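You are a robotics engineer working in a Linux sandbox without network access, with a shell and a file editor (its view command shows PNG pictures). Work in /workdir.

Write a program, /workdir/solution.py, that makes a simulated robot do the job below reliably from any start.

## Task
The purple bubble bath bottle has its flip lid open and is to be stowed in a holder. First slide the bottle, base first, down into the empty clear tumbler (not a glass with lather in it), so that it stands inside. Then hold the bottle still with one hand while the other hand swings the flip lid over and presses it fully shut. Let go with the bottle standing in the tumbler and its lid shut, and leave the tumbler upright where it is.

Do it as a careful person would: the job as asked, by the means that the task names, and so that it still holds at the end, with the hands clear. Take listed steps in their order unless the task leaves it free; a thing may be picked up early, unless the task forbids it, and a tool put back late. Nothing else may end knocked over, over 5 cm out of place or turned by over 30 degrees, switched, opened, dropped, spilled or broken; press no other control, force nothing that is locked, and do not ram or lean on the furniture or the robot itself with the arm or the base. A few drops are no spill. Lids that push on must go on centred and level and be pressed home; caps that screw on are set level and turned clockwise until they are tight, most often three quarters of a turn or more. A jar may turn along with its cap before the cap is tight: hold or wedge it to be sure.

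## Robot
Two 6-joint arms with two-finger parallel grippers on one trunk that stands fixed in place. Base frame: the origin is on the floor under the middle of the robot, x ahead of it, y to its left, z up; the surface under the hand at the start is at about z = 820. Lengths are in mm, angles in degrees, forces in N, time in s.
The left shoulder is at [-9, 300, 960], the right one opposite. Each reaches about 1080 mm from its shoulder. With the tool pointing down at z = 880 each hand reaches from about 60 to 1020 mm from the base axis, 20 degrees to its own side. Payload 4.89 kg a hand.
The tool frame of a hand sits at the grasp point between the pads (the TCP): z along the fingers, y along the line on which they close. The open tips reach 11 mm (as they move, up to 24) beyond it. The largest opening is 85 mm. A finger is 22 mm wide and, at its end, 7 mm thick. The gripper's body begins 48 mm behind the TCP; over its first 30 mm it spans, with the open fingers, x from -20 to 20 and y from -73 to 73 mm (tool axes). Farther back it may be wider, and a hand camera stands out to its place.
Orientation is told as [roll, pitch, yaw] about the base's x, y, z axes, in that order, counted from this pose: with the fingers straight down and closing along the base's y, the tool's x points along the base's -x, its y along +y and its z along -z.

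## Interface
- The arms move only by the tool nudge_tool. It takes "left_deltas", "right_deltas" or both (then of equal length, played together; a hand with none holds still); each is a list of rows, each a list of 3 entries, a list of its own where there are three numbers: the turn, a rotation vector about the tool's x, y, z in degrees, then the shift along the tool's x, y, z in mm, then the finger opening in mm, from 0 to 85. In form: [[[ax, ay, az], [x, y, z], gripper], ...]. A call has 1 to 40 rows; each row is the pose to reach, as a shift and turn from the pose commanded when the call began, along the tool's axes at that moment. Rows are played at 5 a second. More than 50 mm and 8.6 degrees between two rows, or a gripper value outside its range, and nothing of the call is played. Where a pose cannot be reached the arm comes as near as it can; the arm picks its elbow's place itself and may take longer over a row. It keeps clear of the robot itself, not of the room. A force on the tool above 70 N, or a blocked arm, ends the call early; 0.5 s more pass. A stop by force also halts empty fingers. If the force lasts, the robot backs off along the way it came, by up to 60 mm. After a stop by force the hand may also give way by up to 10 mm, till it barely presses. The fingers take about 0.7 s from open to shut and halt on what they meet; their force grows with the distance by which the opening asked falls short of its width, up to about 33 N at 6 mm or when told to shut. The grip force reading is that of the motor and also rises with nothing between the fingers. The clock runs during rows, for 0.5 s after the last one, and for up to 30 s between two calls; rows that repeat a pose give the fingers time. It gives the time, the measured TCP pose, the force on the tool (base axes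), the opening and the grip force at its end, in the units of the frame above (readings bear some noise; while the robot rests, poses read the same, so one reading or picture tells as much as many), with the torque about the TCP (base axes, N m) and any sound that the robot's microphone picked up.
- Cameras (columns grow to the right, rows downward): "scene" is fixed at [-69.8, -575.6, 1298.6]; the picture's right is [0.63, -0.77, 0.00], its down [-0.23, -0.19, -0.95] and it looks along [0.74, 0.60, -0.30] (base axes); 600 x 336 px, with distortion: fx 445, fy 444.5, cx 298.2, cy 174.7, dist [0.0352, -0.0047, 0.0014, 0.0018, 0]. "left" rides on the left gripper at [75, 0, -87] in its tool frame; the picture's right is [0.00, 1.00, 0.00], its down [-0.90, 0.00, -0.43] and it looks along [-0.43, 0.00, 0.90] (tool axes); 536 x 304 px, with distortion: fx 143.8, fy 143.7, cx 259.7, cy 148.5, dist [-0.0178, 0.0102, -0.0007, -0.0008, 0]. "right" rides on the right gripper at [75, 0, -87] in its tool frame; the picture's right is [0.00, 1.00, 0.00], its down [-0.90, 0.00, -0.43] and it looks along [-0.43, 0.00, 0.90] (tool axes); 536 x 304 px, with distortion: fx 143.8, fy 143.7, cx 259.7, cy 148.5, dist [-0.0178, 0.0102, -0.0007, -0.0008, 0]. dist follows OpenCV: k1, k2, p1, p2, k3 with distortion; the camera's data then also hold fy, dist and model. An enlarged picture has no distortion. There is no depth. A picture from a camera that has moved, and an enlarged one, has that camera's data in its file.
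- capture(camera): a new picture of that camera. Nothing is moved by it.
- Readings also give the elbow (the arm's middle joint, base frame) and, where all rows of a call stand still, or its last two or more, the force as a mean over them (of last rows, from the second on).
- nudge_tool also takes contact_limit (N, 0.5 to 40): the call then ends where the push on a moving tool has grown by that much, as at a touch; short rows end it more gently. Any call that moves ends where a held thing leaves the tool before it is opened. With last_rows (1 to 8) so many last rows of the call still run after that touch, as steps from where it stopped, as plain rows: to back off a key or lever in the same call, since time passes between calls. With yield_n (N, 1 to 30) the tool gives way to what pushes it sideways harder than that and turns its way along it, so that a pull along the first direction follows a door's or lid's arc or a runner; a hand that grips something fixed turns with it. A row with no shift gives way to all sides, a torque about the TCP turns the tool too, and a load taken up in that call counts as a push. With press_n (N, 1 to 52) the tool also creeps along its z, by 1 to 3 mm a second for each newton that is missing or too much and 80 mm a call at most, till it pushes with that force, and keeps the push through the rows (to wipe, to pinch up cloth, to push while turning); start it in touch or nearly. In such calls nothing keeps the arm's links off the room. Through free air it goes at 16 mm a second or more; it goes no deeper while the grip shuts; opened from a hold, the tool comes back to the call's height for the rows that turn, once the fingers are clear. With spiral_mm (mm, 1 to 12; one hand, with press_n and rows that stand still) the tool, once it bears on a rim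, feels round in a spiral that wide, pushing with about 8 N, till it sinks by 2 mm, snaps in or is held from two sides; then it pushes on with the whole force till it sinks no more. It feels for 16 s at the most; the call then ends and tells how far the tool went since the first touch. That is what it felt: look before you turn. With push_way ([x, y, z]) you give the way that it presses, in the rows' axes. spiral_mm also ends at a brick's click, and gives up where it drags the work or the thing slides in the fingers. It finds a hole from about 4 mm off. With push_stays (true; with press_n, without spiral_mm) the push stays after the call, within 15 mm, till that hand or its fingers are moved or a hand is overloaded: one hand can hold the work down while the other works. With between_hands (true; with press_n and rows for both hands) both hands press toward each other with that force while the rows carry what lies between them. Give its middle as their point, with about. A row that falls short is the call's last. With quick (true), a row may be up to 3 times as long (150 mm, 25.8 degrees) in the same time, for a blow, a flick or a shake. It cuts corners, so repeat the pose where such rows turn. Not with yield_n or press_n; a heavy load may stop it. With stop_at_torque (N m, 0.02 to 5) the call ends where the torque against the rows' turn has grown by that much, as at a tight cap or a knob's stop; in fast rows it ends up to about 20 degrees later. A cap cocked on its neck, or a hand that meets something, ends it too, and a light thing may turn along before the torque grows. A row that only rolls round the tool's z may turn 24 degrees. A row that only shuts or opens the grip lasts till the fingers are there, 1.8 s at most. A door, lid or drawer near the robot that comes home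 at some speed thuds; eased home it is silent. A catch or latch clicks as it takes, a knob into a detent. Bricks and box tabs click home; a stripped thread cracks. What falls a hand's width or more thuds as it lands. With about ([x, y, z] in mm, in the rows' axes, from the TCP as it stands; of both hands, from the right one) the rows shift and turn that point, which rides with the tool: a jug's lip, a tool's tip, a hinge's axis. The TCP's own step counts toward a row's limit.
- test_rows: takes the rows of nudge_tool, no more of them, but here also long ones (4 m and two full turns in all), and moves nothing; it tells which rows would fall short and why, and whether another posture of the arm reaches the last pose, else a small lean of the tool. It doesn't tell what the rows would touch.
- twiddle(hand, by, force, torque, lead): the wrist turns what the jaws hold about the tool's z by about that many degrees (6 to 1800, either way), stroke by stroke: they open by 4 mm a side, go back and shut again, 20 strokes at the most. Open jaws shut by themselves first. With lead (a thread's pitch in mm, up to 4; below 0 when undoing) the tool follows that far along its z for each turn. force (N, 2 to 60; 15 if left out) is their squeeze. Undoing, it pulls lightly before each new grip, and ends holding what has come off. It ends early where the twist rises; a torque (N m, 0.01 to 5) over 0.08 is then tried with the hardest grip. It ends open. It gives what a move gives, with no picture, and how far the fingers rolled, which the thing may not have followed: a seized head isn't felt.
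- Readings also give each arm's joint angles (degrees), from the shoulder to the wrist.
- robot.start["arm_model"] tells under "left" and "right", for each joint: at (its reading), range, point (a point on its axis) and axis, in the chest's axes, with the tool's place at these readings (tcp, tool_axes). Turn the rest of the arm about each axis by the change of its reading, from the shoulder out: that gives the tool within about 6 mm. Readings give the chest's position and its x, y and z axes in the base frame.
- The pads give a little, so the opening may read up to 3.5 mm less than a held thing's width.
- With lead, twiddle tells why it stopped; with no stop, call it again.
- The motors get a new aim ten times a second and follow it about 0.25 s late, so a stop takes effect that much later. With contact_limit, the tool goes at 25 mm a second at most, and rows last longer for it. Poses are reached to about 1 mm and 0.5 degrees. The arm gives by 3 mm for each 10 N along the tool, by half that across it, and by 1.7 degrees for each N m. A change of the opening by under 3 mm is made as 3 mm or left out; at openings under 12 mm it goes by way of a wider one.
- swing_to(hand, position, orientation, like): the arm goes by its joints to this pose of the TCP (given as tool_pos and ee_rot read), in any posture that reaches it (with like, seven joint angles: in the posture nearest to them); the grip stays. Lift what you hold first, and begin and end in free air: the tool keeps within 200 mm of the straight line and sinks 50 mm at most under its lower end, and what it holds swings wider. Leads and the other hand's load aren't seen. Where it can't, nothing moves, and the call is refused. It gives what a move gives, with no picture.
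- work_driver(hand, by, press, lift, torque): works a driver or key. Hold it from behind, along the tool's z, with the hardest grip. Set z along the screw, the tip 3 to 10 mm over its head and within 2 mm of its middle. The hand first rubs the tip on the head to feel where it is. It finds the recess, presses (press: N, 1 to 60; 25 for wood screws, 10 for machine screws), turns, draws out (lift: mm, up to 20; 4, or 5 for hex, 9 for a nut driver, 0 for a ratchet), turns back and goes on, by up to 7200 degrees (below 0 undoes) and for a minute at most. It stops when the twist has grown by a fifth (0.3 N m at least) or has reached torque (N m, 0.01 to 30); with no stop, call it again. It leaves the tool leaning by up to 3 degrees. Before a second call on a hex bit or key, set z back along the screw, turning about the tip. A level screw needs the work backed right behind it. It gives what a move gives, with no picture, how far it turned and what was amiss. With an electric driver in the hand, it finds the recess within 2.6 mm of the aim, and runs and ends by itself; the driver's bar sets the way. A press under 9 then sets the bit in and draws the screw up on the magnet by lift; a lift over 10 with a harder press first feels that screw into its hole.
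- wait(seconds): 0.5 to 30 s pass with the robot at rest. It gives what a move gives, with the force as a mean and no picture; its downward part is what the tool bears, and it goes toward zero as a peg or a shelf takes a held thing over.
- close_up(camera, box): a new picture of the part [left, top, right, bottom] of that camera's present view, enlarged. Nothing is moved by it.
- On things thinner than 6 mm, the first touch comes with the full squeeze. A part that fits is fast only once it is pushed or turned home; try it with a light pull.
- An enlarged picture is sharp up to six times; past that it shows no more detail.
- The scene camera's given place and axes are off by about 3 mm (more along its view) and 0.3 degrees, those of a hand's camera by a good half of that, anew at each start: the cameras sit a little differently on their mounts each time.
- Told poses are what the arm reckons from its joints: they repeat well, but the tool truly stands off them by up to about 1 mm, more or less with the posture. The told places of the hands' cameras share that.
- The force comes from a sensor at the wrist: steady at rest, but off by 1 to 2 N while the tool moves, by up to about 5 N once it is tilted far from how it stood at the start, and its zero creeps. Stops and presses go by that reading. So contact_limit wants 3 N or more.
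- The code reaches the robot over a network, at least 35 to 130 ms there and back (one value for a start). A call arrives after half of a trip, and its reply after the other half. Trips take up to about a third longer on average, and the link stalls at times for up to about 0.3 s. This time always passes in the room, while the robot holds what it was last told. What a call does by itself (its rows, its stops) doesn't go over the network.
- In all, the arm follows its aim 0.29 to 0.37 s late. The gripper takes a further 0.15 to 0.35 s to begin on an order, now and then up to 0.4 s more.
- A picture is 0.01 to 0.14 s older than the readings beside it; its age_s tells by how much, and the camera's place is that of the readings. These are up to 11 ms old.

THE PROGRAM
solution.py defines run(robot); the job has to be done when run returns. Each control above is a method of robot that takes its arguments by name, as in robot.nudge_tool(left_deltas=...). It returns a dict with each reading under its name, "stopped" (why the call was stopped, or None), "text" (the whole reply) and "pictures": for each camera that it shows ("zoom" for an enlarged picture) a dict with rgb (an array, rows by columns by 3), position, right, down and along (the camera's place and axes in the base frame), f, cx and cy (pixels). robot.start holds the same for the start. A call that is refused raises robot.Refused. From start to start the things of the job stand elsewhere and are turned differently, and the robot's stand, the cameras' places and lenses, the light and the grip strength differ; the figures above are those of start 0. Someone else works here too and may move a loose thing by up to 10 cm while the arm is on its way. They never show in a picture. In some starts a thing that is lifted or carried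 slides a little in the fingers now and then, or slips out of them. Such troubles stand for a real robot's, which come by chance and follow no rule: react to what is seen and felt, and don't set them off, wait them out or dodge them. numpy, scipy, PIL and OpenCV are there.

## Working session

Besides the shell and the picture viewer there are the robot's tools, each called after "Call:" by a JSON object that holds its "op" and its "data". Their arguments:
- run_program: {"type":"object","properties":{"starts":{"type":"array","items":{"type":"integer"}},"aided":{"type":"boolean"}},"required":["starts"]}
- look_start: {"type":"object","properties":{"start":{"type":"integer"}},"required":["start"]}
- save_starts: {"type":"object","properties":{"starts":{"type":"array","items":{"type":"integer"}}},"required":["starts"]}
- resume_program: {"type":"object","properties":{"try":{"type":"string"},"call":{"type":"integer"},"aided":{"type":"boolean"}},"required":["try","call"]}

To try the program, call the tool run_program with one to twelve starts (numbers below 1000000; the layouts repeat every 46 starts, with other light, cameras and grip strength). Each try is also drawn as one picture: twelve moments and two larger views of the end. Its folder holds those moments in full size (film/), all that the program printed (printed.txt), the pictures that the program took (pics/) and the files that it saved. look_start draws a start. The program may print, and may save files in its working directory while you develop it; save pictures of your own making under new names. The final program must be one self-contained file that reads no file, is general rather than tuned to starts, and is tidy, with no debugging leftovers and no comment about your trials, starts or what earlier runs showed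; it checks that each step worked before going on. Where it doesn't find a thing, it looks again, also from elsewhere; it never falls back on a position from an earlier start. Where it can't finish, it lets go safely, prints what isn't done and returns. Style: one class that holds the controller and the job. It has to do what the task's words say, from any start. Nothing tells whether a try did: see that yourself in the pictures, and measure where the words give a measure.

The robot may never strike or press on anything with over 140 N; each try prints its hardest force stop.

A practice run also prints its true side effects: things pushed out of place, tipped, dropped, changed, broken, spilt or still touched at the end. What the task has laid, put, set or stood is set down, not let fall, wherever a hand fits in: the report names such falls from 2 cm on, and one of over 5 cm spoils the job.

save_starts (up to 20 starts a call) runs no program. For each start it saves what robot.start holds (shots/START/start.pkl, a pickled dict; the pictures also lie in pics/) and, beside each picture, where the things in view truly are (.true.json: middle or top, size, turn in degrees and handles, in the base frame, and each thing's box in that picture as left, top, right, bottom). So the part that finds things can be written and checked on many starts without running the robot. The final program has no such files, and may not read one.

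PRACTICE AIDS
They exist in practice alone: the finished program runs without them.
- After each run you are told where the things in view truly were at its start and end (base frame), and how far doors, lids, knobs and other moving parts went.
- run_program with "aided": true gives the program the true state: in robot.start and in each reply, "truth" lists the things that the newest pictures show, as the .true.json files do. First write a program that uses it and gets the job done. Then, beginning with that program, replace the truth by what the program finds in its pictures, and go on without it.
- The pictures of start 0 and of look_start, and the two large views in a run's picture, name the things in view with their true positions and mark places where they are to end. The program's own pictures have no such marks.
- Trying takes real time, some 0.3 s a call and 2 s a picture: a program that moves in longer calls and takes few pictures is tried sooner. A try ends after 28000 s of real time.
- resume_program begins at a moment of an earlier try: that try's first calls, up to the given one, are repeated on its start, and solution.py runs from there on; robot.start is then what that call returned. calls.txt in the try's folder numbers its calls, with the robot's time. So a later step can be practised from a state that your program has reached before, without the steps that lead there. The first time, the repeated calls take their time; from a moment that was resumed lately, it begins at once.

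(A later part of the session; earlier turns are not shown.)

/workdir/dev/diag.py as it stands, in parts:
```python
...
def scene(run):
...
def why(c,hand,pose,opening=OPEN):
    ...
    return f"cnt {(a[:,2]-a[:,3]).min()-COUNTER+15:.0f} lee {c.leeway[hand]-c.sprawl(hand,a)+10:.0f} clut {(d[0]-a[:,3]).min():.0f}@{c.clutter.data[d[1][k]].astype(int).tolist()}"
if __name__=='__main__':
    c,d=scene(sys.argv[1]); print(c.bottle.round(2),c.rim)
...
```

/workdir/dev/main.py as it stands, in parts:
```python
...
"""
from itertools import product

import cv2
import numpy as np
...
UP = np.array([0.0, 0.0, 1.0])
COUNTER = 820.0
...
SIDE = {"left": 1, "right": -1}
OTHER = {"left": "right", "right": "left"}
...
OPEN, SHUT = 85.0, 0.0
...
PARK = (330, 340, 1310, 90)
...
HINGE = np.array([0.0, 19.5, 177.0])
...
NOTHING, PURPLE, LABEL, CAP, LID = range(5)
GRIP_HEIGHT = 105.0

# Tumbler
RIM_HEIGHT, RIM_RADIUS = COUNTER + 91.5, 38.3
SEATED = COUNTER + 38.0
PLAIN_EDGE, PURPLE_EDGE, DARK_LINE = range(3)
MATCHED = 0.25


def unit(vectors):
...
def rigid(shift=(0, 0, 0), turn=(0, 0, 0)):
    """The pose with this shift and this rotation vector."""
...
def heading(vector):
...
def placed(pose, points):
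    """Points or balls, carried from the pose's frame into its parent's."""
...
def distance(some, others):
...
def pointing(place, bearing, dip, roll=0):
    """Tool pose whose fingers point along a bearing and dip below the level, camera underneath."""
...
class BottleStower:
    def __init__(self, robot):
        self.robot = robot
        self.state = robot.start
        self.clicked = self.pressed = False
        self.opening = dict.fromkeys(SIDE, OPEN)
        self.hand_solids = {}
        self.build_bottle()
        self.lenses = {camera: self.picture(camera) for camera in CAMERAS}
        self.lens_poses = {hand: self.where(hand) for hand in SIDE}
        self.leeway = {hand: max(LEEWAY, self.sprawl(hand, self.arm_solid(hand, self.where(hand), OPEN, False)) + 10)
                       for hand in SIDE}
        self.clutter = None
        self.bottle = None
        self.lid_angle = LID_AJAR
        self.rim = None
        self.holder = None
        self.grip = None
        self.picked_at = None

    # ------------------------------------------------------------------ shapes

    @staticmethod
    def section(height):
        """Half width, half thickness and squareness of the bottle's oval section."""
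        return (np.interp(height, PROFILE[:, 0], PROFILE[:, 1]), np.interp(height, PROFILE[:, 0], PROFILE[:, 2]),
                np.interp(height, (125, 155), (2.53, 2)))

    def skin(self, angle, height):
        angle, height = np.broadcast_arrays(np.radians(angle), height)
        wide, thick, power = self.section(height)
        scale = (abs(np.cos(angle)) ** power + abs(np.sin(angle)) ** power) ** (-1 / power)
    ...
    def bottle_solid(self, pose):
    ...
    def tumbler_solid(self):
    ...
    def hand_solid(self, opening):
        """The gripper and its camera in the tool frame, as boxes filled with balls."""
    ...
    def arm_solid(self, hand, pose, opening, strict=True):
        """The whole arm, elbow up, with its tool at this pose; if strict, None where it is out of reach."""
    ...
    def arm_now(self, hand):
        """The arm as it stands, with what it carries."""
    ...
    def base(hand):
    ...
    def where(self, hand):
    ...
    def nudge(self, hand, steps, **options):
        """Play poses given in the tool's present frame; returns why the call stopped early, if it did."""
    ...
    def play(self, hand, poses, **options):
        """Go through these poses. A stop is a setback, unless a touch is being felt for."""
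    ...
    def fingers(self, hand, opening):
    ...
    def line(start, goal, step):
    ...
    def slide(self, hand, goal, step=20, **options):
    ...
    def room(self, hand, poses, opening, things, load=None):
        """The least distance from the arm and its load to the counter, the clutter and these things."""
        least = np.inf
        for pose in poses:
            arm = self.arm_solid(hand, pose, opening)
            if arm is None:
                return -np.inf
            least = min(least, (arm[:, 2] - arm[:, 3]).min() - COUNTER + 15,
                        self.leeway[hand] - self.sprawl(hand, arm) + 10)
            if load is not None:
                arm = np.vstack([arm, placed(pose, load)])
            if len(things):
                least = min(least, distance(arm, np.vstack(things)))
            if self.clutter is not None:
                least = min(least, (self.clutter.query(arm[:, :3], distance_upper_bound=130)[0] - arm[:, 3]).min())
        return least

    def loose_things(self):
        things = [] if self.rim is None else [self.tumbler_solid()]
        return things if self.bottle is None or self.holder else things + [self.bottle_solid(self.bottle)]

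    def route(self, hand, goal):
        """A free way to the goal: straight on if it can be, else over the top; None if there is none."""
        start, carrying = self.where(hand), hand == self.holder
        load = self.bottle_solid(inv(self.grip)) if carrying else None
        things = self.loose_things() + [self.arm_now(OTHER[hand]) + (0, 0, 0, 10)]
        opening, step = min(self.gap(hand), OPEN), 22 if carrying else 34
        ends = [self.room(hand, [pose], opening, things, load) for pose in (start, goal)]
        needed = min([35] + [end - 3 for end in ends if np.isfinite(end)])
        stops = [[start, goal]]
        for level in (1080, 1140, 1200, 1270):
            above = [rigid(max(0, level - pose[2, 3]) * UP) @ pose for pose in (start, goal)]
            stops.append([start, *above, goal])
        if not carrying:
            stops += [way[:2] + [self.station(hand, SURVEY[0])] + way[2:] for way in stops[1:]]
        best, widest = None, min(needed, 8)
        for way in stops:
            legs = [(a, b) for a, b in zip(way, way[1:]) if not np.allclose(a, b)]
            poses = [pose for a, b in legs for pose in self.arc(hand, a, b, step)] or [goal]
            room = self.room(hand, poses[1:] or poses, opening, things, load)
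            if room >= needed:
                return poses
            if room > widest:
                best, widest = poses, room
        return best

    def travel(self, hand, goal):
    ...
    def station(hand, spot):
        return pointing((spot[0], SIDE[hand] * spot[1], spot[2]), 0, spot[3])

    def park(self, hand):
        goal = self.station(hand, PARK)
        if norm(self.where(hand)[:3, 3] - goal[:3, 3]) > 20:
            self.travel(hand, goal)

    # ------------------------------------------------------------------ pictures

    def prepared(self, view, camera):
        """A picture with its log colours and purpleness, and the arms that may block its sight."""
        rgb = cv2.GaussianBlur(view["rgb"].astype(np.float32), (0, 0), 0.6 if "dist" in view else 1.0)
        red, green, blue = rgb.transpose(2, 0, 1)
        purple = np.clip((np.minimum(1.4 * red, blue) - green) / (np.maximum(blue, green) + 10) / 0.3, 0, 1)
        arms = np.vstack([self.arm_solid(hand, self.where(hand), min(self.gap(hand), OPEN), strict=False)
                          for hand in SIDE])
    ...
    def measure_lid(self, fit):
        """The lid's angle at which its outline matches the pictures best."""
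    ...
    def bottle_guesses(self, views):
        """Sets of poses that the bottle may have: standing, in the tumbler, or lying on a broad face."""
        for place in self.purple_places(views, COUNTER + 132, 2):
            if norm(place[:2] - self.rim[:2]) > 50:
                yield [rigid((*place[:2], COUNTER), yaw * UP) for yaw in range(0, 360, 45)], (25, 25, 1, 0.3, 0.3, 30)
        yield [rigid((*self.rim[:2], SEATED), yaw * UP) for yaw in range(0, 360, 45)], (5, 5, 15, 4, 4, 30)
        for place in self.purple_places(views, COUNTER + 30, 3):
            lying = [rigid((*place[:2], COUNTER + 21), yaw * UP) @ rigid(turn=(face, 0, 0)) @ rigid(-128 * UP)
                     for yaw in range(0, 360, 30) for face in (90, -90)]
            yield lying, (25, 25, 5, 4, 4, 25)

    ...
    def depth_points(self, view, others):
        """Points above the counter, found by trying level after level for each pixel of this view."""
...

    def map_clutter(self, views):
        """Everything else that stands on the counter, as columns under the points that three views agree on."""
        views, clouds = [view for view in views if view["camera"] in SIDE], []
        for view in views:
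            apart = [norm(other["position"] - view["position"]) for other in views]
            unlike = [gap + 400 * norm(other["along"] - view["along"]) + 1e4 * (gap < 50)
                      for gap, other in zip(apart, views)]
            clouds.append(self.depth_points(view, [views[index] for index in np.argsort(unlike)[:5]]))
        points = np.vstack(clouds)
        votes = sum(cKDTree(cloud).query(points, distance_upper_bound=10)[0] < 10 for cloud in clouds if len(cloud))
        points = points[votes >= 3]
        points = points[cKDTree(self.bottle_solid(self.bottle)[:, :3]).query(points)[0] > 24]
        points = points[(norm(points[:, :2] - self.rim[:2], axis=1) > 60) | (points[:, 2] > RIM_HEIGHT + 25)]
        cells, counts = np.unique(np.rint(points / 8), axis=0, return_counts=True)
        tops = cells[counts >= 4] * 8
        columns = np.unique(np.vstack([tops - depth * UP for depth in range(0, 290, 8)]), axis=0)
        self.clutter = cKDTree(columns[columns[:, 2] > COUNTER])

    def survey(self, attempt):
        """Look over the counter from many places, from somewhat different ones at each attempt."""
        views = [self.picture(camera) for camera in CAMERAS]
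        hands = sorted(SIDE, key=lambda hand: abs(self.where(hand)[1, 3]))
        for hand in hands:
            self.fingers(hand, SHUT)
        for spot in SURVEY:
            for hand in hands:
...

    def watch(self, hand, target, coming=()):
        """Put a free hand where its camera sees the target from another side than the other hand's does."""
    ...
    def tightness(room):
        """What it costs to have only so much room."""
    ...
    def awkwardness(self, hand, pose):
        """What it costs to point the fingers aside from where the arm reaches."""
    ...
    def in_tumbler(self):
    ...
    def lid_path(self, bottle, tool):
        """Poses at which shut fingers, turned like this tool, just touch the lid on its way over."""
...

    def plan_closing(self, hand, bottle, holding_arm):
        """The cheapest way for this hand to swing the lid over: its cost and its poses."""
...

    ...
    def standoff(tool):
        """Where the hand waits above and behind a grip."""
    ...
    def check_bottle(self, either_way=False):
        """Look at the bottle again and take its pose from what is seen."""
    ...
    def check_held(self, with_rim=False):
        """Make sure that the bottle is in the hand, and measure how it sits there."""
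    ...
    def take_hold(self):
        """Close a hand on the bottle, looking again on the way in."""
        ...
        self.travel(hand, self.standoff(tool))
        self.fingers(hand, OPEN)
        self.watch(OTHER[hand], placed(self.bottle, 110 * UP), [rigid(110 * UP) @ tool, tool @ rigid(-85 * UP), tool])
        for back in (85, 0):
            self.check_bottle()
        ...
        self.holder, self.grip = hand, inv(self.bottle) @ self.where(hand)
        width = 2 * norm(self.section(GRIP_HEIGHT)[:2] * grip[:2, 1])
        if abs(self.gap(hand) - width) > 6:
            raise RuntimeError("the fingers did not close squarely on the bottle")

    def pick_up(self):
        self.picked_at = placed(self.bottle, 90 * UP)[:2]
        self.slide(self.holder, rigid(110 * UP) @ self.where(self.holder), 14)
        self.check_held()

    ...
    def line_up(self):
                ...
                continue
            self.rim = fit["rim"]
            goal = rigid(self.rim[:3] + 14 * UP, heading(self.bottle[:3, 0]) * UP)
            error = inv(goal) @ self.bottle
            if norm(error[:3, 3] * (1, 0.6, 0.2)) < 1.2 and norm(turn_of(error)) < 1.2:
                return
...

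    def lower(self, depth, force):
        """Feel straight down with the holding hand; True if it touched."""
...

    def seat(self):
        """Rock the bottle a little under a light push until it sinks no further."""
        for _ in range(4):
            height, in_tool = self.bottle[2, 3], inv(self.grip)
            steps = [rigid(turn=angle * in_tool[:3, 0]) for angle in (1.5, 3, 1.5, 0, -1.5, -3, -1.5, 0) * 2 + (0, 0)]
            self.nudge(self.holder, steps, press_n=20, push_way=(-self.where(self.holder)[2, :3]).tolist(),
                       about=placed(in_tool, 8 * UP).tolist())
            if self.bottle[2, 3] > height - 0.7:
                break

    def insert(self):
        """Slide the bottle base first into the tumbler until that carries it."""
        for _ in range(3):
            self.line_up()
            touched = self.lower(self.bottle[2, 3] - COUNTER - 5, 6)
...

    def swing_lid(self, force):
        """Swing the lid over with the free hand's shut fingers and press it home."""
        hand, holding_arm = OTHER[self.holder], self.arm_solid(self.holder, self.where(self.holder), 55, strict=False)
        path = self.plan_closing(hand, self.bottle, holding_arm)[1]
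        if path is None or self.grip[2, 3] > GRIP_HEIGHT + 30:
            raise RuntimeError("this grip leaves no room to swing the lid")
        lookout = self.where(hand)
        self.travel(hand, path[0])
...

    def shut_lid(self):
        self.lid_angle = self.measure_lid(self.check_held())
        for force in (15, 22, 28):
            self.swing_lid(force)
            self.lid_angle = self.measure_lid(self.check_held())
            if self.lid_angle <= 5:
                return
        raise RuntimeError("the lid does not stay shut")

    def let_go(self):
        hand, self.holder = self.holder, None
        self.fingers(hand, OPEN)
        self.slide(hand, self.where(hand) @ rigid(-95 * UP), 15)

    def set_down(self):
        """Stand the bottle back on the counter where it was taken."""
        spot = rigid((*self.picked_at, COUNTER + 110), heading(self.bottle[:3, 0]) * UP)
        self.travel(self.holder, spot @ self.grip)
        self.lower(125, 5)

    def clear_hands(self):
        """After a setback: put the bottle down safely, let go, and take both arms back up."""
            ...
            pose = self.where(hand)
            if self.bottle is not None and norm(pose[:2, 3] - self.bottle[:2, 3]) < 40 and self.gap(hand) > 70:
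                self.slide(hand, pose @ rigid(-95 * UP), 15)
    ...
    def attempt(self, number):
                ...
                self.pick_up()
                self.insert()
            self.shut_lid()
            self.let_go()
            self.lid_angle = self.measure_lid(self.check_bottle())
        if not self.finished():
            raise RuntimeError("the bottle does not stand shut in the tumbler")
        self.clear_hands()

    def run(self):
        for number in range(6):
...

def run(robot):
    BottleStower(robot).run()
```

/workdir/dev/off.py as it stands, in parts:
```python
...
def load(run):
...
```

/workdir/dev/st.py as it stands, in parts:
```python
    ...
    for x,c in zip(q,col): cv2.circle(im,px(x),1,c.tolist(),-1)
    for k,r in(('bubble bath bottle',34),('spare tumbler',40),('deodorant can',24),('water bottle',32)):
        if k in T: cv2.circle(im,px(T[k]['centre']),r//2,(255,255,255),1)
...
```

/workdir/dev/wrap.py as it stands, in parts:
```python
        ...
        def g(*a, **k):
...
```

```bash
cd /workdir && cat > /tmp/d24.py <<'E'
import sys; sys.path.insert(0,'/workdir/dev')
from diag import *
c,d=scene('017_start24'); c.bottle=rigid((854.3,201.4,854.7),156*UP); c.rim=np.array([852,202,911.5,38.3])
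for hand,bearing,dip in product(SIDE,(0,180,90,270),(22,35,46)):
    grip = pointing(GRIP_HEIGHT * UP, bearing, dip) @ rigid(-5 * UP); tool=c.bottle@grip
    w=[why(c,hand,p) for p in (tool,tool@rigid(-90*UP),c.standoff(tool))]
    if w[0]!='IK':
        print(hand,bearing,dip,round(heading(tool[:3,2])),w, c.plan_closing(OTHER[hand],c.bottle,c.arm_solid(hand,tool,55))[0])
hand='right'; bottle=c.bottle; straight=heading(bottle[:3,3]-c.base(hand))
arm=c.arm_solid('left',c.bottle@pointing(GRIP_HEIGHT * UP, 180, 22) @ rigid(-5 * UP),55)
for dip,veer,roll in product((55,40,28,15),(0,-25,25),(0,-90,90)):
    tool=pointing((0,0,0),straight+veer,dip,roll)
    if c.arm_solid(hand, rigid(placed(bottle, HINGE + 100 * UP)) @ tool, SHUT) is None: print(dip,veer,roll,'IK0'); continue
    path=c.lid_path(bottle,tool)
    if path is None: print(dip,veer,roll,'nopath'); continue
    path.insert(0,rigid(70*UP)@path[0])
    print(dip,veer,roll,round(c.room(hand,c.line(*path[:2],20),SHUT,[c.bottle_solid(bottle)]),1),[round(c.room(hand,[p],SHUT,[arm-(0,0,0,4)]),1) for p in path[:1] + path[1::3] + [rigid(shift * UP) @ path[-1] for shift in (-12, 60)]])
E
python /tmp/d24.py; python dev/diag.py 017_start16 | grep -v "'IK', 'IK', 'IK', 'IK'"
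```

```text
left 180 22 -24 ['cnt 93 lee 97 clut -2@[816, 160, 960]', 'cnt 93 lee 67 clut 51@[816, 184, 992]', 'cnt 93 lee 60 clut 81@[808, 152, 1056]'] inf
left 180 35 -24 ['cnt 93 lee 106 clut -2@[816, 160, 976]', 'cnt 93 lee 81 clut 42@[816, 176, 1008]', 'cnt 93 lee 75 clut 74@[808, 152, 1056]'] inf
left 180 46 -24 ['cnt 93 lee 111 clut -3@[816, 160, 992]', 'cnt 93 lee 96 clut 34@[808, 152, 1024]', 'cnt 93 lee 91 clut 62@[808, 152, 1056]'] inf
left 90 46 -114 ['cnt 93 lee 41 clut 7@[848, 232, 1016]', 'IK', 'IK'] inf
left 270 22 66 ['cnt 93 lee 217 clut -13@[808, 152, 984]', 'cnt 93 lee 211 clut 26@[808, 152, 1000]', 'cnt 93 lee 210 clut 48@[808, 152, 1056]'] inf
left 270 35 66 ['cnt 93 lee 219 clut -14@[808, 152, 1008]', 'cnt 93 lee 214 clut 21@[808, 152, 1016]', 'cnt 93 lee 213 clut 47@[808, 152, 1056]'] inf
left 270 46 66 ['cnt 93 lee 206 clut -11@[816, 160, 1016]', 'cnt 93 lee 217 clut 20@[808, 152, 1032]', 'cnt 93 lee 216 clut 42@[808, 152, 1056]'] inf
right 270 22 66 ['cnt 93 lee 218 clut -13@[808, 152, 984]', 'cnt 93 lee 203 clut 26@[808, 152, 1000]', 'cnt 93 lee 186 clut 48@[808, 152, 1056]'] inf
right 270 35 66 ['cnt 93 lee 217 clut -14@[808, 152, 1008]', 'cnt 93 lee 209 clut 21@[808, 152, 1016]', 'cnt 93 lee 195 clut 47@[808, 152, 1056]'] inf
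right 270 46 66 ['cnt 93 lee 216 clut -11@[816, 160, 1016]', 'cnt 93 lee 218 clut 20@[808, 152, 1032]', 'cnt 93 lee 212 clut 42@[808, 152, 1056]'] inf
55 0 0 IK0
55 0 -90 IK0
55 0 90 IK0
55 -25 0 IK0
55 -25 -90 IK0
55 -25 90 IK0
55 25 0 IK0
55 25 -90 IK0
55 25 90 IK0
40 0 0 -2.1 [np.float64(42.3), np.float64(-2.1), np.float64(2.2), np.float64(0.7), np.float64(-5.7), np.float64(-2.8), np.float64(35.2)]
40 0 -90 -0.2 [np.float64(40.5), np.float64(0.2), np.float64(0.4), np.float64(-2.1), np.float64(-4.7), np.float64(-6.0), np.float64(34.6)]
40 0 90 -0.2 [np.float64(40.5), np.float64(0.2), np.float64(0.4), np.float64(-2.1), np.float64(-4.7), np.float64(-6.0), np.float64(34.6)]
40 -25 0 -5.4 [np.float64(40.2), np.float64(-5.4), np.float64(1.2), np.float64(-1.7), np.float64(-4.8), np.float64(-4.9), np.float64(36.3)]
40 -25 -90 -5.5 [np.float64(40.0), np.float64(-5.5), np.float64(-0.9), np.float64(-3.7), np.float64(-5.0), np.float64(-4.2), np.float64(35.7)]
40 -25 90 -5.5 [np.float64(40.0), np.float64(-5.5), np.float64(-0.9), np.float64(-3.7), np.float64(-5.0), np.float64(-4.2), np.float64(35.7)]
40 25 0 1.5 [np.float64(44.0), np.float64(1.5), np.float64(4.6), np.float64(0.1), np.float64(-4.8), np.float64(-4.6), np.float64(34.2)]
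40 25 -90 3.9 [np.float64(41.3), np.float64(3.9), np.float64(4.4), np.float64(-1.6), np.float64(-5.3), np.float64(-5.0), np.float64(33.6)]
40 25 90 3.9 [np.float64(41.3), np.float64(3.9), np.float64(4.4), np.float64(-1.6), np.float64(-5.3), np.float64(-5.0), np.float64(33.6)]
28 0 0 -2.7 [np.float64(41.3), np.float64(-2.7), np.float64(-0.4), np.float64(1.0), np.float64(-5.2), np.float64(-4.7), np.float64(35.6)]
28 0 -90 -0.1 [np.float64(40.6), np.float64(-0.1), np.float64(-1.7), np.float64(-4.9), np.float64(-6.3), np.float64(-7.0), np.float64(34.7)]
28 0 90 -0.1 [np.float64(40.6), np.float64(-0.1), np.float64(-1.7), np.float64(-4.9), np.float64(-6.3), np.float64(-7.0), np.float64(34.7)]
28 -25 0 -3.5 [np.float64(39.2), np.float64(-3.5), np.float64(-2.1), np.float64(-1.3), np.float64(-3.3), np.float64(-4.1), np.float64(36.6)]
28 -25 -90 -4.2 [np.float64(39.7), np.float64(-3.8), np.float64(-3.8), np.float64(-3.3), np.float64(-3.6), np.float64(-3.8), np.float64(35.8)]
28 -25 90 -4.2 [np.float64(39.7), np.float64(-3.8), np.float64(-3.8), np.float64(-3.3), np.float64(-3.6), np.float64(-3.8), np.float64(35.8)]
28 25 0 1.5 [np.float64(43.3), np.float64(1.5), np.float64(2.4), np.float64(0.1), np.float64(-4.8), np.float64(-4.6), np.float64(34.6)]
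28 25 -90 4.1 [np.float64(41.3), np.float64(4.1), np.float64(3.2), np.float64(-1.8), np.float64(-4.1), np.float64(-5.0), np.float64(33.7)]
28 25 90 4.1 [np.float64(41.3), np.float64(4.1), np.float64(3.2), np.float64(-1.8), np.float64(-4.1), np.float64(-5.0), np.float64(33.7)]
15 0 0 -2.6 [np.float64(40.4), np.float64(-2.6), np.float64(-3.3), np.float64(1.5), np.float64(-3.4), np.float64(-5.5), np.float64(35.1)]
15 0 -90 -0.6 [np.float64(37.8), np.float64(-0.6), np.float64(-4.1), np.float64(-9.7), np.float64(-10.2), np.float64(-6.5), np.float64(29.7)]
15 0 90 -0.6 [np.float64(37.8), np.float64(-0.6), np.float64(-4.1), np.float64(-9.7), np.float64(-10.2), np.float64(-6.5), np.float64(29.7)]
15 -25 0 -5.2 [np.float64(38.4), np.float64(-5.2), np.float64(-2.8), np.float64(-0.3), np.float64(-3.1), np.float64(-7.6), np.float64(36.1)]
15 -25 -90 -4.9 [np.float64(33.2), np.float64(-4.9), np.float64(-3.3), np.float64(-1.5), np.float64(-3.5), np.float64(-5.3), np.float64(30.4)]
15 -25 90 -4.9 [np.float64(33.2), np.float64(-4.9), np.float64(-3.3), np.float64(-1.5), np.float64(-3.5), np.float64(-5.3), np.float64(30.4)]
15 25 0 1.5 [np.float64(42.3), np.float64(1.9), np.float64(1.7), np.float64(1.2), np.float64(-4.5), np.float64(-7.9), np.float64(35.1)]
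15 25 -90 3.7 [np.float64(41.3), np.float64(3.7), np.float64(3.5), np.float64(-1.2), np.float64(-4.7), np.float64(-5.1), np.float64(31.7)]
15 25 90 3.7 [np.float64(41.3), np.float64(3.7), np.float64(3.5), np.float64(-1.2), np.float64(-4.7), np.float64(-5.1), np.float64(31.7)]
[[ 6.4000e-01 -0.0000e+00  7.7000e-01  4.8347e+02]
 [-7.7000e-01  0.0000e+00  6.4000e-01  5.4927e+02]
 [-0.0000e+00 -1.0000e+00 -0.0000e+00  8.3861e+02]
 [ 0.0000e+00  0.0000e+00  0.0000e+00  1.0000e+00]] [488.10993246 194.87746682 911.60728124  38.42938443]
left 0 10 -60 ['cnt -41 lee -57 clut -13@[456, 760, 840]', 'cnt -41 lee -119 clut -13@[408, 752, 840]', 'cnt 49 lee -133 clut -2@[408, 752, 928]', 'cnt 69 lee -57 clut -13@[456, 760, 952]']
left 0 22 -72 ['cnt -41 lee -84 clut -1@[448, 704, 840]', 'cnt -41 lee -158 clut -8@[432, 768, 840]', 'cnt 49 lee -174 clut 9@[432, 768, 928]', 'cnt 69 lee -84 clut 7@[448, 712, 952]']
left 0 35 -85 ['cnt -42 lee -103 clut -6@[464, 720, 840]', 'cnt -41 lee -183 clut 18@[448, 768, 840]', 'cnt 49 lee -201 clut 36@[448, 768, 928]', 'cnt 68 lee -103 clut -5@[464, 720, 952]']
left 0 46 -96 ['cnt -42 lee -108 clut -9@[616, 704, 832]', 'cnt -42 lee -191 clut 23@[568, 1048, 896]', 'cnt 48 lee -209 clut 31@[600, 1048, 896]', 'cnt 68 lee -108 clut 12@[464, 720, 952]']
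left 180 10 140 ['cnt -42 lee 250 clut -49@[752, 456, 840]', 'cnt -42 lee 306 clut -39@[792, 528, 936]', 'cnt 48 lee 318 clut -36@[744, 464, 928]', 'cnt 68 lee 250 clut -42@[760, 464, 1000]']
left 180 22 152 ['cnt -42 lee 209 clut -48@[784, 504, 936]', 'cnt -42 lee 249 clut -43@[784, 584, 952]', 'IK', 'cnt 68 lee 209 clut -47@[784, 504, 1000]']
left 180 35 165 ['cnt -42 lee 160 clut -48@[776, 616, 936]', 'IK', 'IK', 'cnt 68 lee 160 clut -25@[792, 528, 944]']
left 180 46 176 ['cnt -42 lee 116 clut -49@[808, 600, 888]', 'IK', 'IK', 'cnt 68 lee 116 clut -48@[808, 600, 944]']
left 90 10 -141 ['cnt 26 lee 143 clut 8@[616, 592, 864]', 'cnt 93 lee 134 clut 34@[640, 616, 912]', 'cnt 93 lee 131 clut 45@[640, 616, 912]', 'cnt 93 lee 143 clut 58@[640, 616, 912]']
left 90 22 -141 ['cnt 25 lee 109 clut 1@[616, 592, 864]', 'cnt 93 lee 88 clut 15@[640, 616, 912]', 'cnt 93 lee 83 clut 38@[664, 616, 928]', 'cnt 93 lee 109 clut 57@[640, 616, 912]']
left 90 35 -140 ['cnt 24 lee 72 clut -11@[640, 600, 896]', 'cnt 93 lee 39 clut -3@[640, 616, 912]', 'cnt 93 lee 32 clut 27@[672, 624, 944]', 'cnt 93 lee 72 clut 54@[688, 672, 960]']
left 90 46 -140 ['cnt 24 lee 42 clut -19@[640, 608, 888]', 'cnt 86 lee 1 clut -13@[688, 648, 944]', 'cnt 93 lee -8 clut 24@[688, 632, 960]', 'cnt 93 lee 42 clut 37@[688, 680, 960]']
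```

```bash
cd /workdir && cat > dev/cl.py <<'E'
import sys; sys.path.insert(0,'/workdir/dev')
from diag import *
import os
def views_of(c,d):
    out=[]
    for v in d['views']:
        w=c.prepared({k:x for k,x in v.items() if k not in('arms','camera')},v['camera']); w['arms']=v['arms']; out.append(w)
    return out
def draw(c,name,centre,half=260,extra=None):
    S=300/half; im=np.full((600,600,3),255,np.uint8)
    px=lambda p:(int(300-(p[1]-centre[1])*S),int(300-(p[0]-centre[0])*S))
    P=c.clutter.data; P=P[np.argsort(P[:,2])]
    for p in P:
        col=cv2.applyColorMap(np.uint8([[np.clip((p[2]-820)*255/260,0,255)]]),cv2.COLORMAP_JET)[0,0].tolist()
        x,y=px(p); r=max(1,int(4*S)); cv2.rectangle(im,(x-r,y-r),(x+r,y+r),col,-1)
    for b in c.bottle_solid(c.bottle): cv2.circle(im,px(b),1,(160,0,160),-1)
    cv2.circle(im,px(c.rim),int(38*S),(0,0,0),1)
    for p,r in (extra or []): cv2.circle(im,px(p),int(r*S),(0,0,0),2)
    cv2.putText(im,name,(5,20),0,0.6,(0,0,0),2)
    return im
def truths(run):
    f=pickle.load(open(f'/workdir/runs/{run}/fits.pkl','rb'))
    T=f[0]['truth'] if f else {}
    return [(t['centre'],max(t['size'][:2])/2) for n,t in T.items() if 'size' in t and n in('deodorant can','water bottle','dish soap bottle')]
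if __name__=='__main__':
    ims=[]
    for run in sys.argv[1:]:
        c,d=scene(run); V=views_of(c,d); a=draw(c,run+' old',c.bottle[:3,3],extra=truths(run))
        t=time.time(); c.map_clutter(V); print(run,time.time()-t)
        ims.append(np.vstack([a,draw(c,'new',c.bottle[:3,3],extra=truths(run))]))
    cv2.imwrite('/workdir/view/cl.png',cv2.resize(np.hstack(ims),None,fx=.6,fy=.6,interpolation=cv2.INTER_AREA))
E
python - <<'E'
import re
s=open('/workdir/dev/main.py').read()
old=s[s.index('    def map_clutter(self, views):'):s.index('    def survey(self, attempt):')]
new='''    def map_clutter(self, views):
        """Everything else that stands on the counter, as columns under the points that three views agree on."""
        views, clouds = [view for view in views if view["camera"] in SIDE], []
        bottle = cKDTree(np.vstack([self.bottle_solid(self.bottle @ rigid(turn=turn * UP))[:, :3] for turn in (0, 180)]))
        for view in views:
            apart = [norm(other["position"] - view["position"]) for other in views]
            unlike = [gap + 400 * norm(other["along"] - view["along"]) + 1e4 * (gap < 50)
                      for gap, other in zip(apart, views)]
            points = self.depth_points(view, [views[index] for index in np.argsort(unlike)[:5]])
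            smear = points[:, None] + unit(points - view["position"])[:, None] * np.arange(-30, 61, 10)[:, None]
            clouds.append(points[bottle.query(smear, distance_upper_bound=30)[0].min(1) > 24])
        points = np.vstack(clouds)
        votes = sum(cKDTree(cloud).query(points, distance_upper_bound=10)[0] < 10 for cloud in clouds if len(cloud))
        points = points[votes >= 3]
        points = points[(norm(points[:, :2] - self.rim[:2], axis=1) > 60) | (points[:, 2] > RIM_HEIGHT + 25)]
        cells, counts = np.unique(np.rint(points / 8), axis=0, return_counts=True)
        tops = cells[counts >= 4] * 8
        columns = np.unique(np.vstack([tops - depth * UP for depth in range(0, 290, 8)]), axis=0)
        self.clutter = cKDTree(columns[columns[:, 2] > COUNTER])

'''
open('/workdir/dev/main.py','w').write(s.replace(old,new))
E
python dev/cl.py 017_start24 017_start28 017_start16 017_start10
```

```text
017_start24 12.106330394744873
017_start28 12.25074052810669
017_start16 12.397938251495361
017_start10 12.038336277008057
```

View /workdir/view/cl.png

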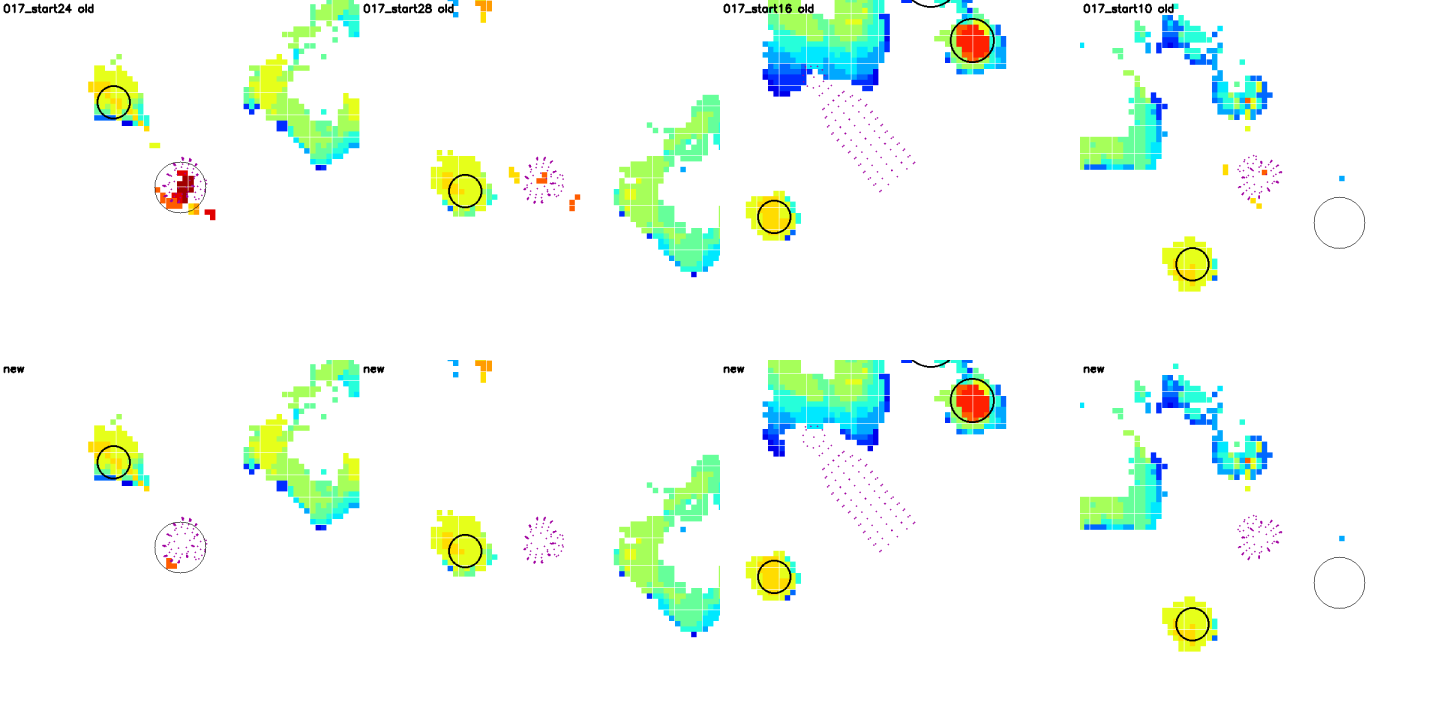

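```bash
cd /workdir && cp dev/main.py dev/main_017.py && python - <<'E'
s=open('/workdir/dev/main.py').read()
def rep(old,new,n=1):
    global s
    assert s.count(old)==n,(s.count(old),old)
    s=s.replace(old,new)
def between(a,b,new):
    global s
    i=s.index(a); j=s.index(b,i); s=s[:i]+new+s[j:]

rep('''        points = points[(norm(points[:, :2] - self.rim[:2], axis=1) > 60) | (points[:, 2] > RIM_HEIGHT + 25)]
''','''        points = points[norm(points[:, :2] - self.rim[:2], axis=1) > np.where(points[:, 2] > RIM_HEIGHT + 25, 50, 60)]
        points = points[cKDTree(self.bottle_solid(self.bottle)[:, :2]).query(points[:, :2])[0] > 14]
''')
rep('''        self.clutter = None
        self.bottle = None
''','''        self.clutter = None
        self.allowance = 0
        self.bottle = None
''')
rep('''                least = min(least, (self.clutter.query(arm[:, :3], distance_upper_bound=130)[0] - arm[:, 3]).min())
''','''                apart = self.clutter.query(arm[:, :3], distance_upper_bound=130)[0] - arm[:, 3]
                least = min(least, apart.min() + self.allowance)
''')
between('    def park(self, hand):','    # ------------------------------------------------------------------ pictures','''    def park(self, hand):
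        """Take a hand straight up from among the things, then to its waiting place."""
        pose, goal = self.where(hand), self.station(hand, PARK)
        if pose[2, 3] < 1100:
            rise = self.line(pose, rigid((1130 - pose[2, 3]) * UP) @ pose, 25)
            if self.room(hand, rise, min(self.gap(hand), OPEN), self.obstacles(hand)) > 15:
                self.play(hand, rise)
        if norm(pose[:3, 3] - goal[:3, 3]) > 20:
            self.travel(hand, goal)

''')
between('    def loose_things(self):','    def route(self, hand, goal):','''    def obstacles(self, hand):
        """The other arm, the tumbler and the bottle, unless that is held."""
        things = [self.arm_now(OTHER[hand]) + (0, 0, 0, 10)] + ([] if self.rim is None else [self.tumbler_solid()])
        return things if self.bottle is None or self.holder else things + [self.bottle_solid(self.bottle)]

''')
rep('''        things = self.loose_things() + [self.arm_now(OTHER[hand]) + (0, 0, 0, 10)]
''','''        things = self.obstacles(hand)
''')
rep('''        yield [rigid((*self.rim[:2], SEATED), yaw * UP) for yaw in range(0, 360, 45)], (5, 5, 15, 4, 4, 30)
''','''        yield [rigid((*self.rim[:2], SEATED), yaw * UP) @ rigid(turn=(lean, 0, 0))
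               for yaw in range(0, 360, 45) for lean in (-12, 0, 12)], (4, 4, 10, 4, 4, 30)
''')
between('    def plan_closing(self, hand, bottle, holding_arm):','    @staticmethod\n    def standoff(tool):','''    def plan_closing(self, holder, bottle, grip):
        """The cheapest way for the other hand to swing the lid of the bottle so held: its cost and its poses."""
        hand, best = OTHER[holder], (np.inf, None)
        if grip[2, 3] > GRIP_HEIGHT + 25:
            return best
        holding_arm = self.arm_solid(holder, bottle @ grip, self.width(grip), strict=False) - (0, 0, 0, 4)
        straight = heading(bottle[:3, 3] - self.base(hand))
        options = sorted(((90 - dip) / 30 + abs(veer) / 50 + abs(roll) / 90, dip, veer, roll)
                         for dip, veer, roll in product((90, 72, 55, 40, 28), (0, -25, 25, -50, 50), (0, -90, 90)))
        for cost, dip, veer, roll in options:
            if cost >= best[0]:
                break
            tool = pointing((0, 0, 0), straight + veer, dip, roll)
            if self.arm_solid(hand, rigid(placed(bottle, HINGE + 100 * UP)) @ tool, SHUT) is None:
                continue
            path = self.lid_path(bottle, tool)
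            if path is None:
                continue
            path.insert(0, rigid(70 * UP) @ path[0])
            if self.room(hand, self.line(*path[:2], 20), SHUT, [self.bottle_solid(bottle)]) < 3:
                continue
            checked = path[:1] + path[1::3] + [rigid(shift * UP) @ path[-1] for shift in (-12, 60)]
            cost += self.tightness(self.room(hand, checked, SHUT, [holding_arm]) - 8)
            best = min(best, (cost, path), key=COST)
        return best

    def width(self, grip):
        """How thick the bottle is between the fingers."""
        return 2 * norm(self.section(GRIP_HEIGHT)[:2] * grip[:2, 1])

    def spread(self, grip):
        """How far the fingers open to pass the bottle."""
        return min(OPEN, round(self.width(grip)) + 28.0)

    def grips(self, bottle, stowed):
        """The ways to take hold of the bottle at this pose, cheapest first: cost, hand and the hand's pose on it."""
        options, solid = [], self.bottle_solid(np.eye(4))
        for bearing, dip in product(range(0, 360, 90), (35, 22, 46, 10)):
            grip = pointing(GRIP_HEIGHT * UP, bearing, dip) @ rigid(-5 * UP)
            approach, opening = [grip @ rigid(-back * UP) for back in (0, 30, 60, 90)], self.spread(grip)
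            if distance(np.vstack([placed(pose, self.hand_solid(opening)) for pose in approach]), solid) < 2:
                continue
            tool = bottle @ grip
            poses = [bottle @ pose for pose in approach] + [self.standoff(tool)]
            poses += [] if stowed else [rigid(LIFT * UP) @ tool]
            for hand in SIDE:
                cost = self.tightness(self.room(hand, poses, opening, [] if stowed else [self.tumbler_solid()]))
                cost += self.awkwardness(hand, tool) + abs(dip - 35) / 12 + 4 * (bearing % 180 > 0)
                options.append((cost, hand, grip))
        return sorted(options, key=COST)

    def plan_holding(self, bottle):
        """The cheapest way to hold the stowed bottle while its lid is shut: cost, hand and grip."""
        best = (np.inf, None, None)
        for cost, hand, grip in self.grips(bottle, stowed=True):
            if cost >= best[0]:
                break
            best = min(best, (cost + self.plan_closing(hand, bottle, grip)[0], hand, grip), key=COST)
        return best

    def plan_stowing(self, hand, grip):
        """The cheapest pose for the bottle in the tumbler, given this grip: its cost and that pose."""
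        options, best = [], (np.inf, None)
        for yaw in range(0, 360, 12):
            bottle = rigid((*self.rim[:2], SEATED), yaw * UP)
            tool = bottle @ grip
            poses = [rigid(rise * UP) @ tool for rise in (120, 60, 0)] + [tool @ rigid(-95 * UP)]
            room = self.room(hand, poses, self.spread(grip), [])
            options.append((self.awkwardness(hand, tool) + self.tightness(room), bottle))
        for cost, bottle in sorted(options, key=COST):
            if cost >= best[0]:
                break
            closing = self.plan_closing(hand, bottle, grip)[0]
            if min(closing, best[0] - cost) > REGRIP_COST:
                closing = min(closing, REGRIP_COST + self.plan_holding(bottle)[0])
            best = min(best, (cost + closing, bottle), key=COST)
        return best

    def plan_taking(self):
        """The cheapest way to take the bottle up and stow it: cost, hand and grip."""
        best = (np.inf, None, None)
        for cost, hand, grip in self.grips(self.bottle, stowed=False):
            if cost >= best[0]:
                break
            best = min(best, (cost + self.plan_stowing(hand, grip)[0], hand, grip), key=COST)
        return best

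    def plan_grip(self):
        """The hand and the grip for the rest of the job. Clutter is mapped too fat, so at a pinch it may be grazed."""
        for self.allowance in (0, 6, 12):
            cost, hand, grip = self.plan_holding(self.bottle) if self.in_tumbler() else self.plan_taking()
            if hand:
                self.plan_cost = cost
                return hand, grip
        raise RuntimeError("there is no room to take hold of the bottle")

''')
rep('''GRIP_HEIGHT = 105.0
''','''GRIP_HEIGHT, LIFT = 105.0, 110.0
''')
rep('''MATCHED = 0.25
''','''MATCHED = 0.25
COST, REGRIP_COST = itemgetter(0), 6.0
''')
rep('''from itertools import product
''','''from itertools import product
from operator import itemgetter
''')
rep('''        self.fingers(hand, OPEN)
        self.watch(OTHER[hand], placed(self.bottle, 110 * UP), [rigid(110 * UP) @ tool, tool @ rigid(-85 * UP), tool])
''','''        self.fingers(hand, self.spread(grip))
        self.watch(OTHER[hand], placed(self.bottle, 110 * UP), [rigid(LIFT * UP) @ tool, tool @ rigid(-85 * UP), tool])
''')
rep('''        width = 2 * norm(self.section(GRIP_HEIGHT)[:2] * grip[:2, 1])
        if abs(self.gap(hand) - width) > 6:
''','''        if abs(self.gap(hand) - self.width(grip)) > 6:
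''')
rep('''rigid(110 * UP) @ self.where(self.holder), 14)''','''rigid(LIFT * UP) @ self.where(self.holder), 14)''')
between('    def seat(self):','    def insert(self):','''    def seat(self):
        """Set the bottle upright and rock it a little under a light push until it sinks no further."""
        if self.bottle[2, 2] < np.cos(np.radians(3)):
            self.slide(self.holder, rigid(self.bottle[:3, 3], heading(self.bottle[:3, 0]) * UP) @ self.grip, 5,
                       contact_limit=8)
        for _ in range(4):
            height, in_tool = self.bottle[2, 3], inv(self.grip)
            steps = [rigid(turn=angle * in_tool[:3, 0]) for angle in (1.5, 3, 1.5, 0, -1.5, -3, -1.5, 0) * 2 + (0, 0)]
            self.nudge(self.holder, steps, press_n=20, push_way=(-self.where(self.holder)[2, :3]).tolist(),
                       about=placed(in_tool, 8 * UP).tolist())
            if self.bottle[2, 3] > height - 0.7:
                break

''')
rep('''                self.rim = fit["rim"]
                self.seat()
                return
''','''                self.rim = fit["rim"]
                return
''')
between('    def swing_lid(self, force):','        lookout = self.where(hand)','''    def swing_lid(self, force):
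        """Swing the lid over with the free hand's shut fingers and press it home."""
        hand, path = OTHER[self.holder], self.plan_closing(self.holder, self.bottle, self.grip)[1]
        if path is None:
            raise RuntimeError("this grip leaves no room to swing the lid")
''')
between('    def shut_lid(self):','    def set_down(self):','''    def shut_lid(self):
        """Shut the lid, first taking a new hold if this one is in the way. It is shut once that is heard and seen."""
        self.lid_angle = self.measure_lid(self.check_held())
        if self.plan_closing(self.holder, self.bottle, self.grip)[1] is None:
            self.let_go()
            self.check_bottle()
            self.take_hold()
        for force in (15, 22, 28):
            self.swing_lid(force)
            self.lid_angle = self.measure_lid(self.check_held())
            if self.lid_angle <= 5 and self.clicked:
                break
        if self.lid_angle > 5:
            raise RuntimeError("the lid does not stay shut")

    def let_go(self):
        hand, self.holder = self.holder, None
        self.fingers(hand, self.spread(self.grip))
        self.slide(hand, self.where(hand) @ rigid(-95 * UP), 15)

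''')
rep('''COUNTER + 110), heading''','''COUNTER + LIFT), heading''')
rep('''        self.lower(125, 5)''','''        self.lower(LIFT + 15, 5)''')
rep('''< 40 and self.gap(hand) > 70:''','''< 40 and self.gap(hand) > 60:''')
rep('''            if self.bottle is not None and norm(pose[:2, 3] - self.bottle[:2, 3]) < 40 and self.gap(hand) > 60:
''','''            if self.gap(hand) > 60 and pose[2, 3] < RIM_HEIGHT + 90:
''')
rep('''                self.insert()
            self.shut_lid()
''','''                self.insert()
            self.seat()
            self.shut_lid()
''')
between('    def run(self):','def run(robot):','''    def went_well(self, step, *arguments):
        try:
            step(*arguments)
        except (RuntimeError, self.robot.Refused) as trouble:
            print(f"Setback: {trouble}.")
            return False
        return True

    def run(self):
        for number in range(ATTEMPTS):
            done = self.went_well(self.attempt, number)
            if not self.went_well(self.clear_hands):
                self.went_well(self.clear_hands)
            if done:
                print("Done: the bottle stands in the tumbler with its lid shut.")
                return
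        if self.bottle is None or self.rim is None or not self.in_tumbler():
            print("Not done: the bottle is not known to stand in the tumbler.")
        print("Not done: the lid is not known to be pressed shut.")


''')
rep('''            raise RuntimeError("the bottle does not stand shut in the tumbler")
        self.clear_hands()
''','''            raise RuntimeError("the bottle does not stand shut in the tumbler")
''')
rep('''COST, REGRIP_COST = itemgetter(0), 6.0
''','''COST, REGRIP_COST = itemgetter(0), 6.0
ATTEMPTS = 6
''')
open('/workdir/dev/main.py','w').write(s)
E
cat > /tmp/p.py <<'E'
import sys; sys.path.insert(0,'/workdir/dev')
from cl import *
for run in sys.argv[1:]:
    c,d=scene(run); V=views_of(c,d); c.map_clutter(V)
    f=[x for x in pickle.load(open(f'/workdir/runs/{run}/fits.pkl','rb')) if x['name']=='check_bottle']
    c.bottle=f[-1]['bottle'] if run[-2:] in('24','28') else f[0]['bottle']
    if run[-2:]=='16': c.bottle=[x for x in f if x['bottle'][2,2]<.5][0]['bottle']; c.lid_angle=0
    t=time.time()
    try: h,g=c.plan_grip(); print(run,h,round(heading(g[:3,2])),round(np.degrees(np.arcsin(-g[2,2]))),'cost',round(c.plan_cost,1),'allow',c.allowance,round(time.time()-t,1))
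    except RuntimeError as e: print(run,e,time.time()-t)
E
python /tmp/p.py 017_start24 017_start28 017_start16 017_start10 017_start0 017_start32
```

```text
017_start24 left 180 22 cost 3.3 allow 0 0.2
017_start28 left 180 22 cost 8.7 allow 6 7.8
017_start16 left 90 10 cost 9.9 allow 0 0.0
017_start10 right 90 22 cost 13.5 allow 0 11.9
017_start0 left 0 22 cost 1.2 allow 0 4.3
017_start32 left 0 22 cost 2.5 allow 0 8.7
```

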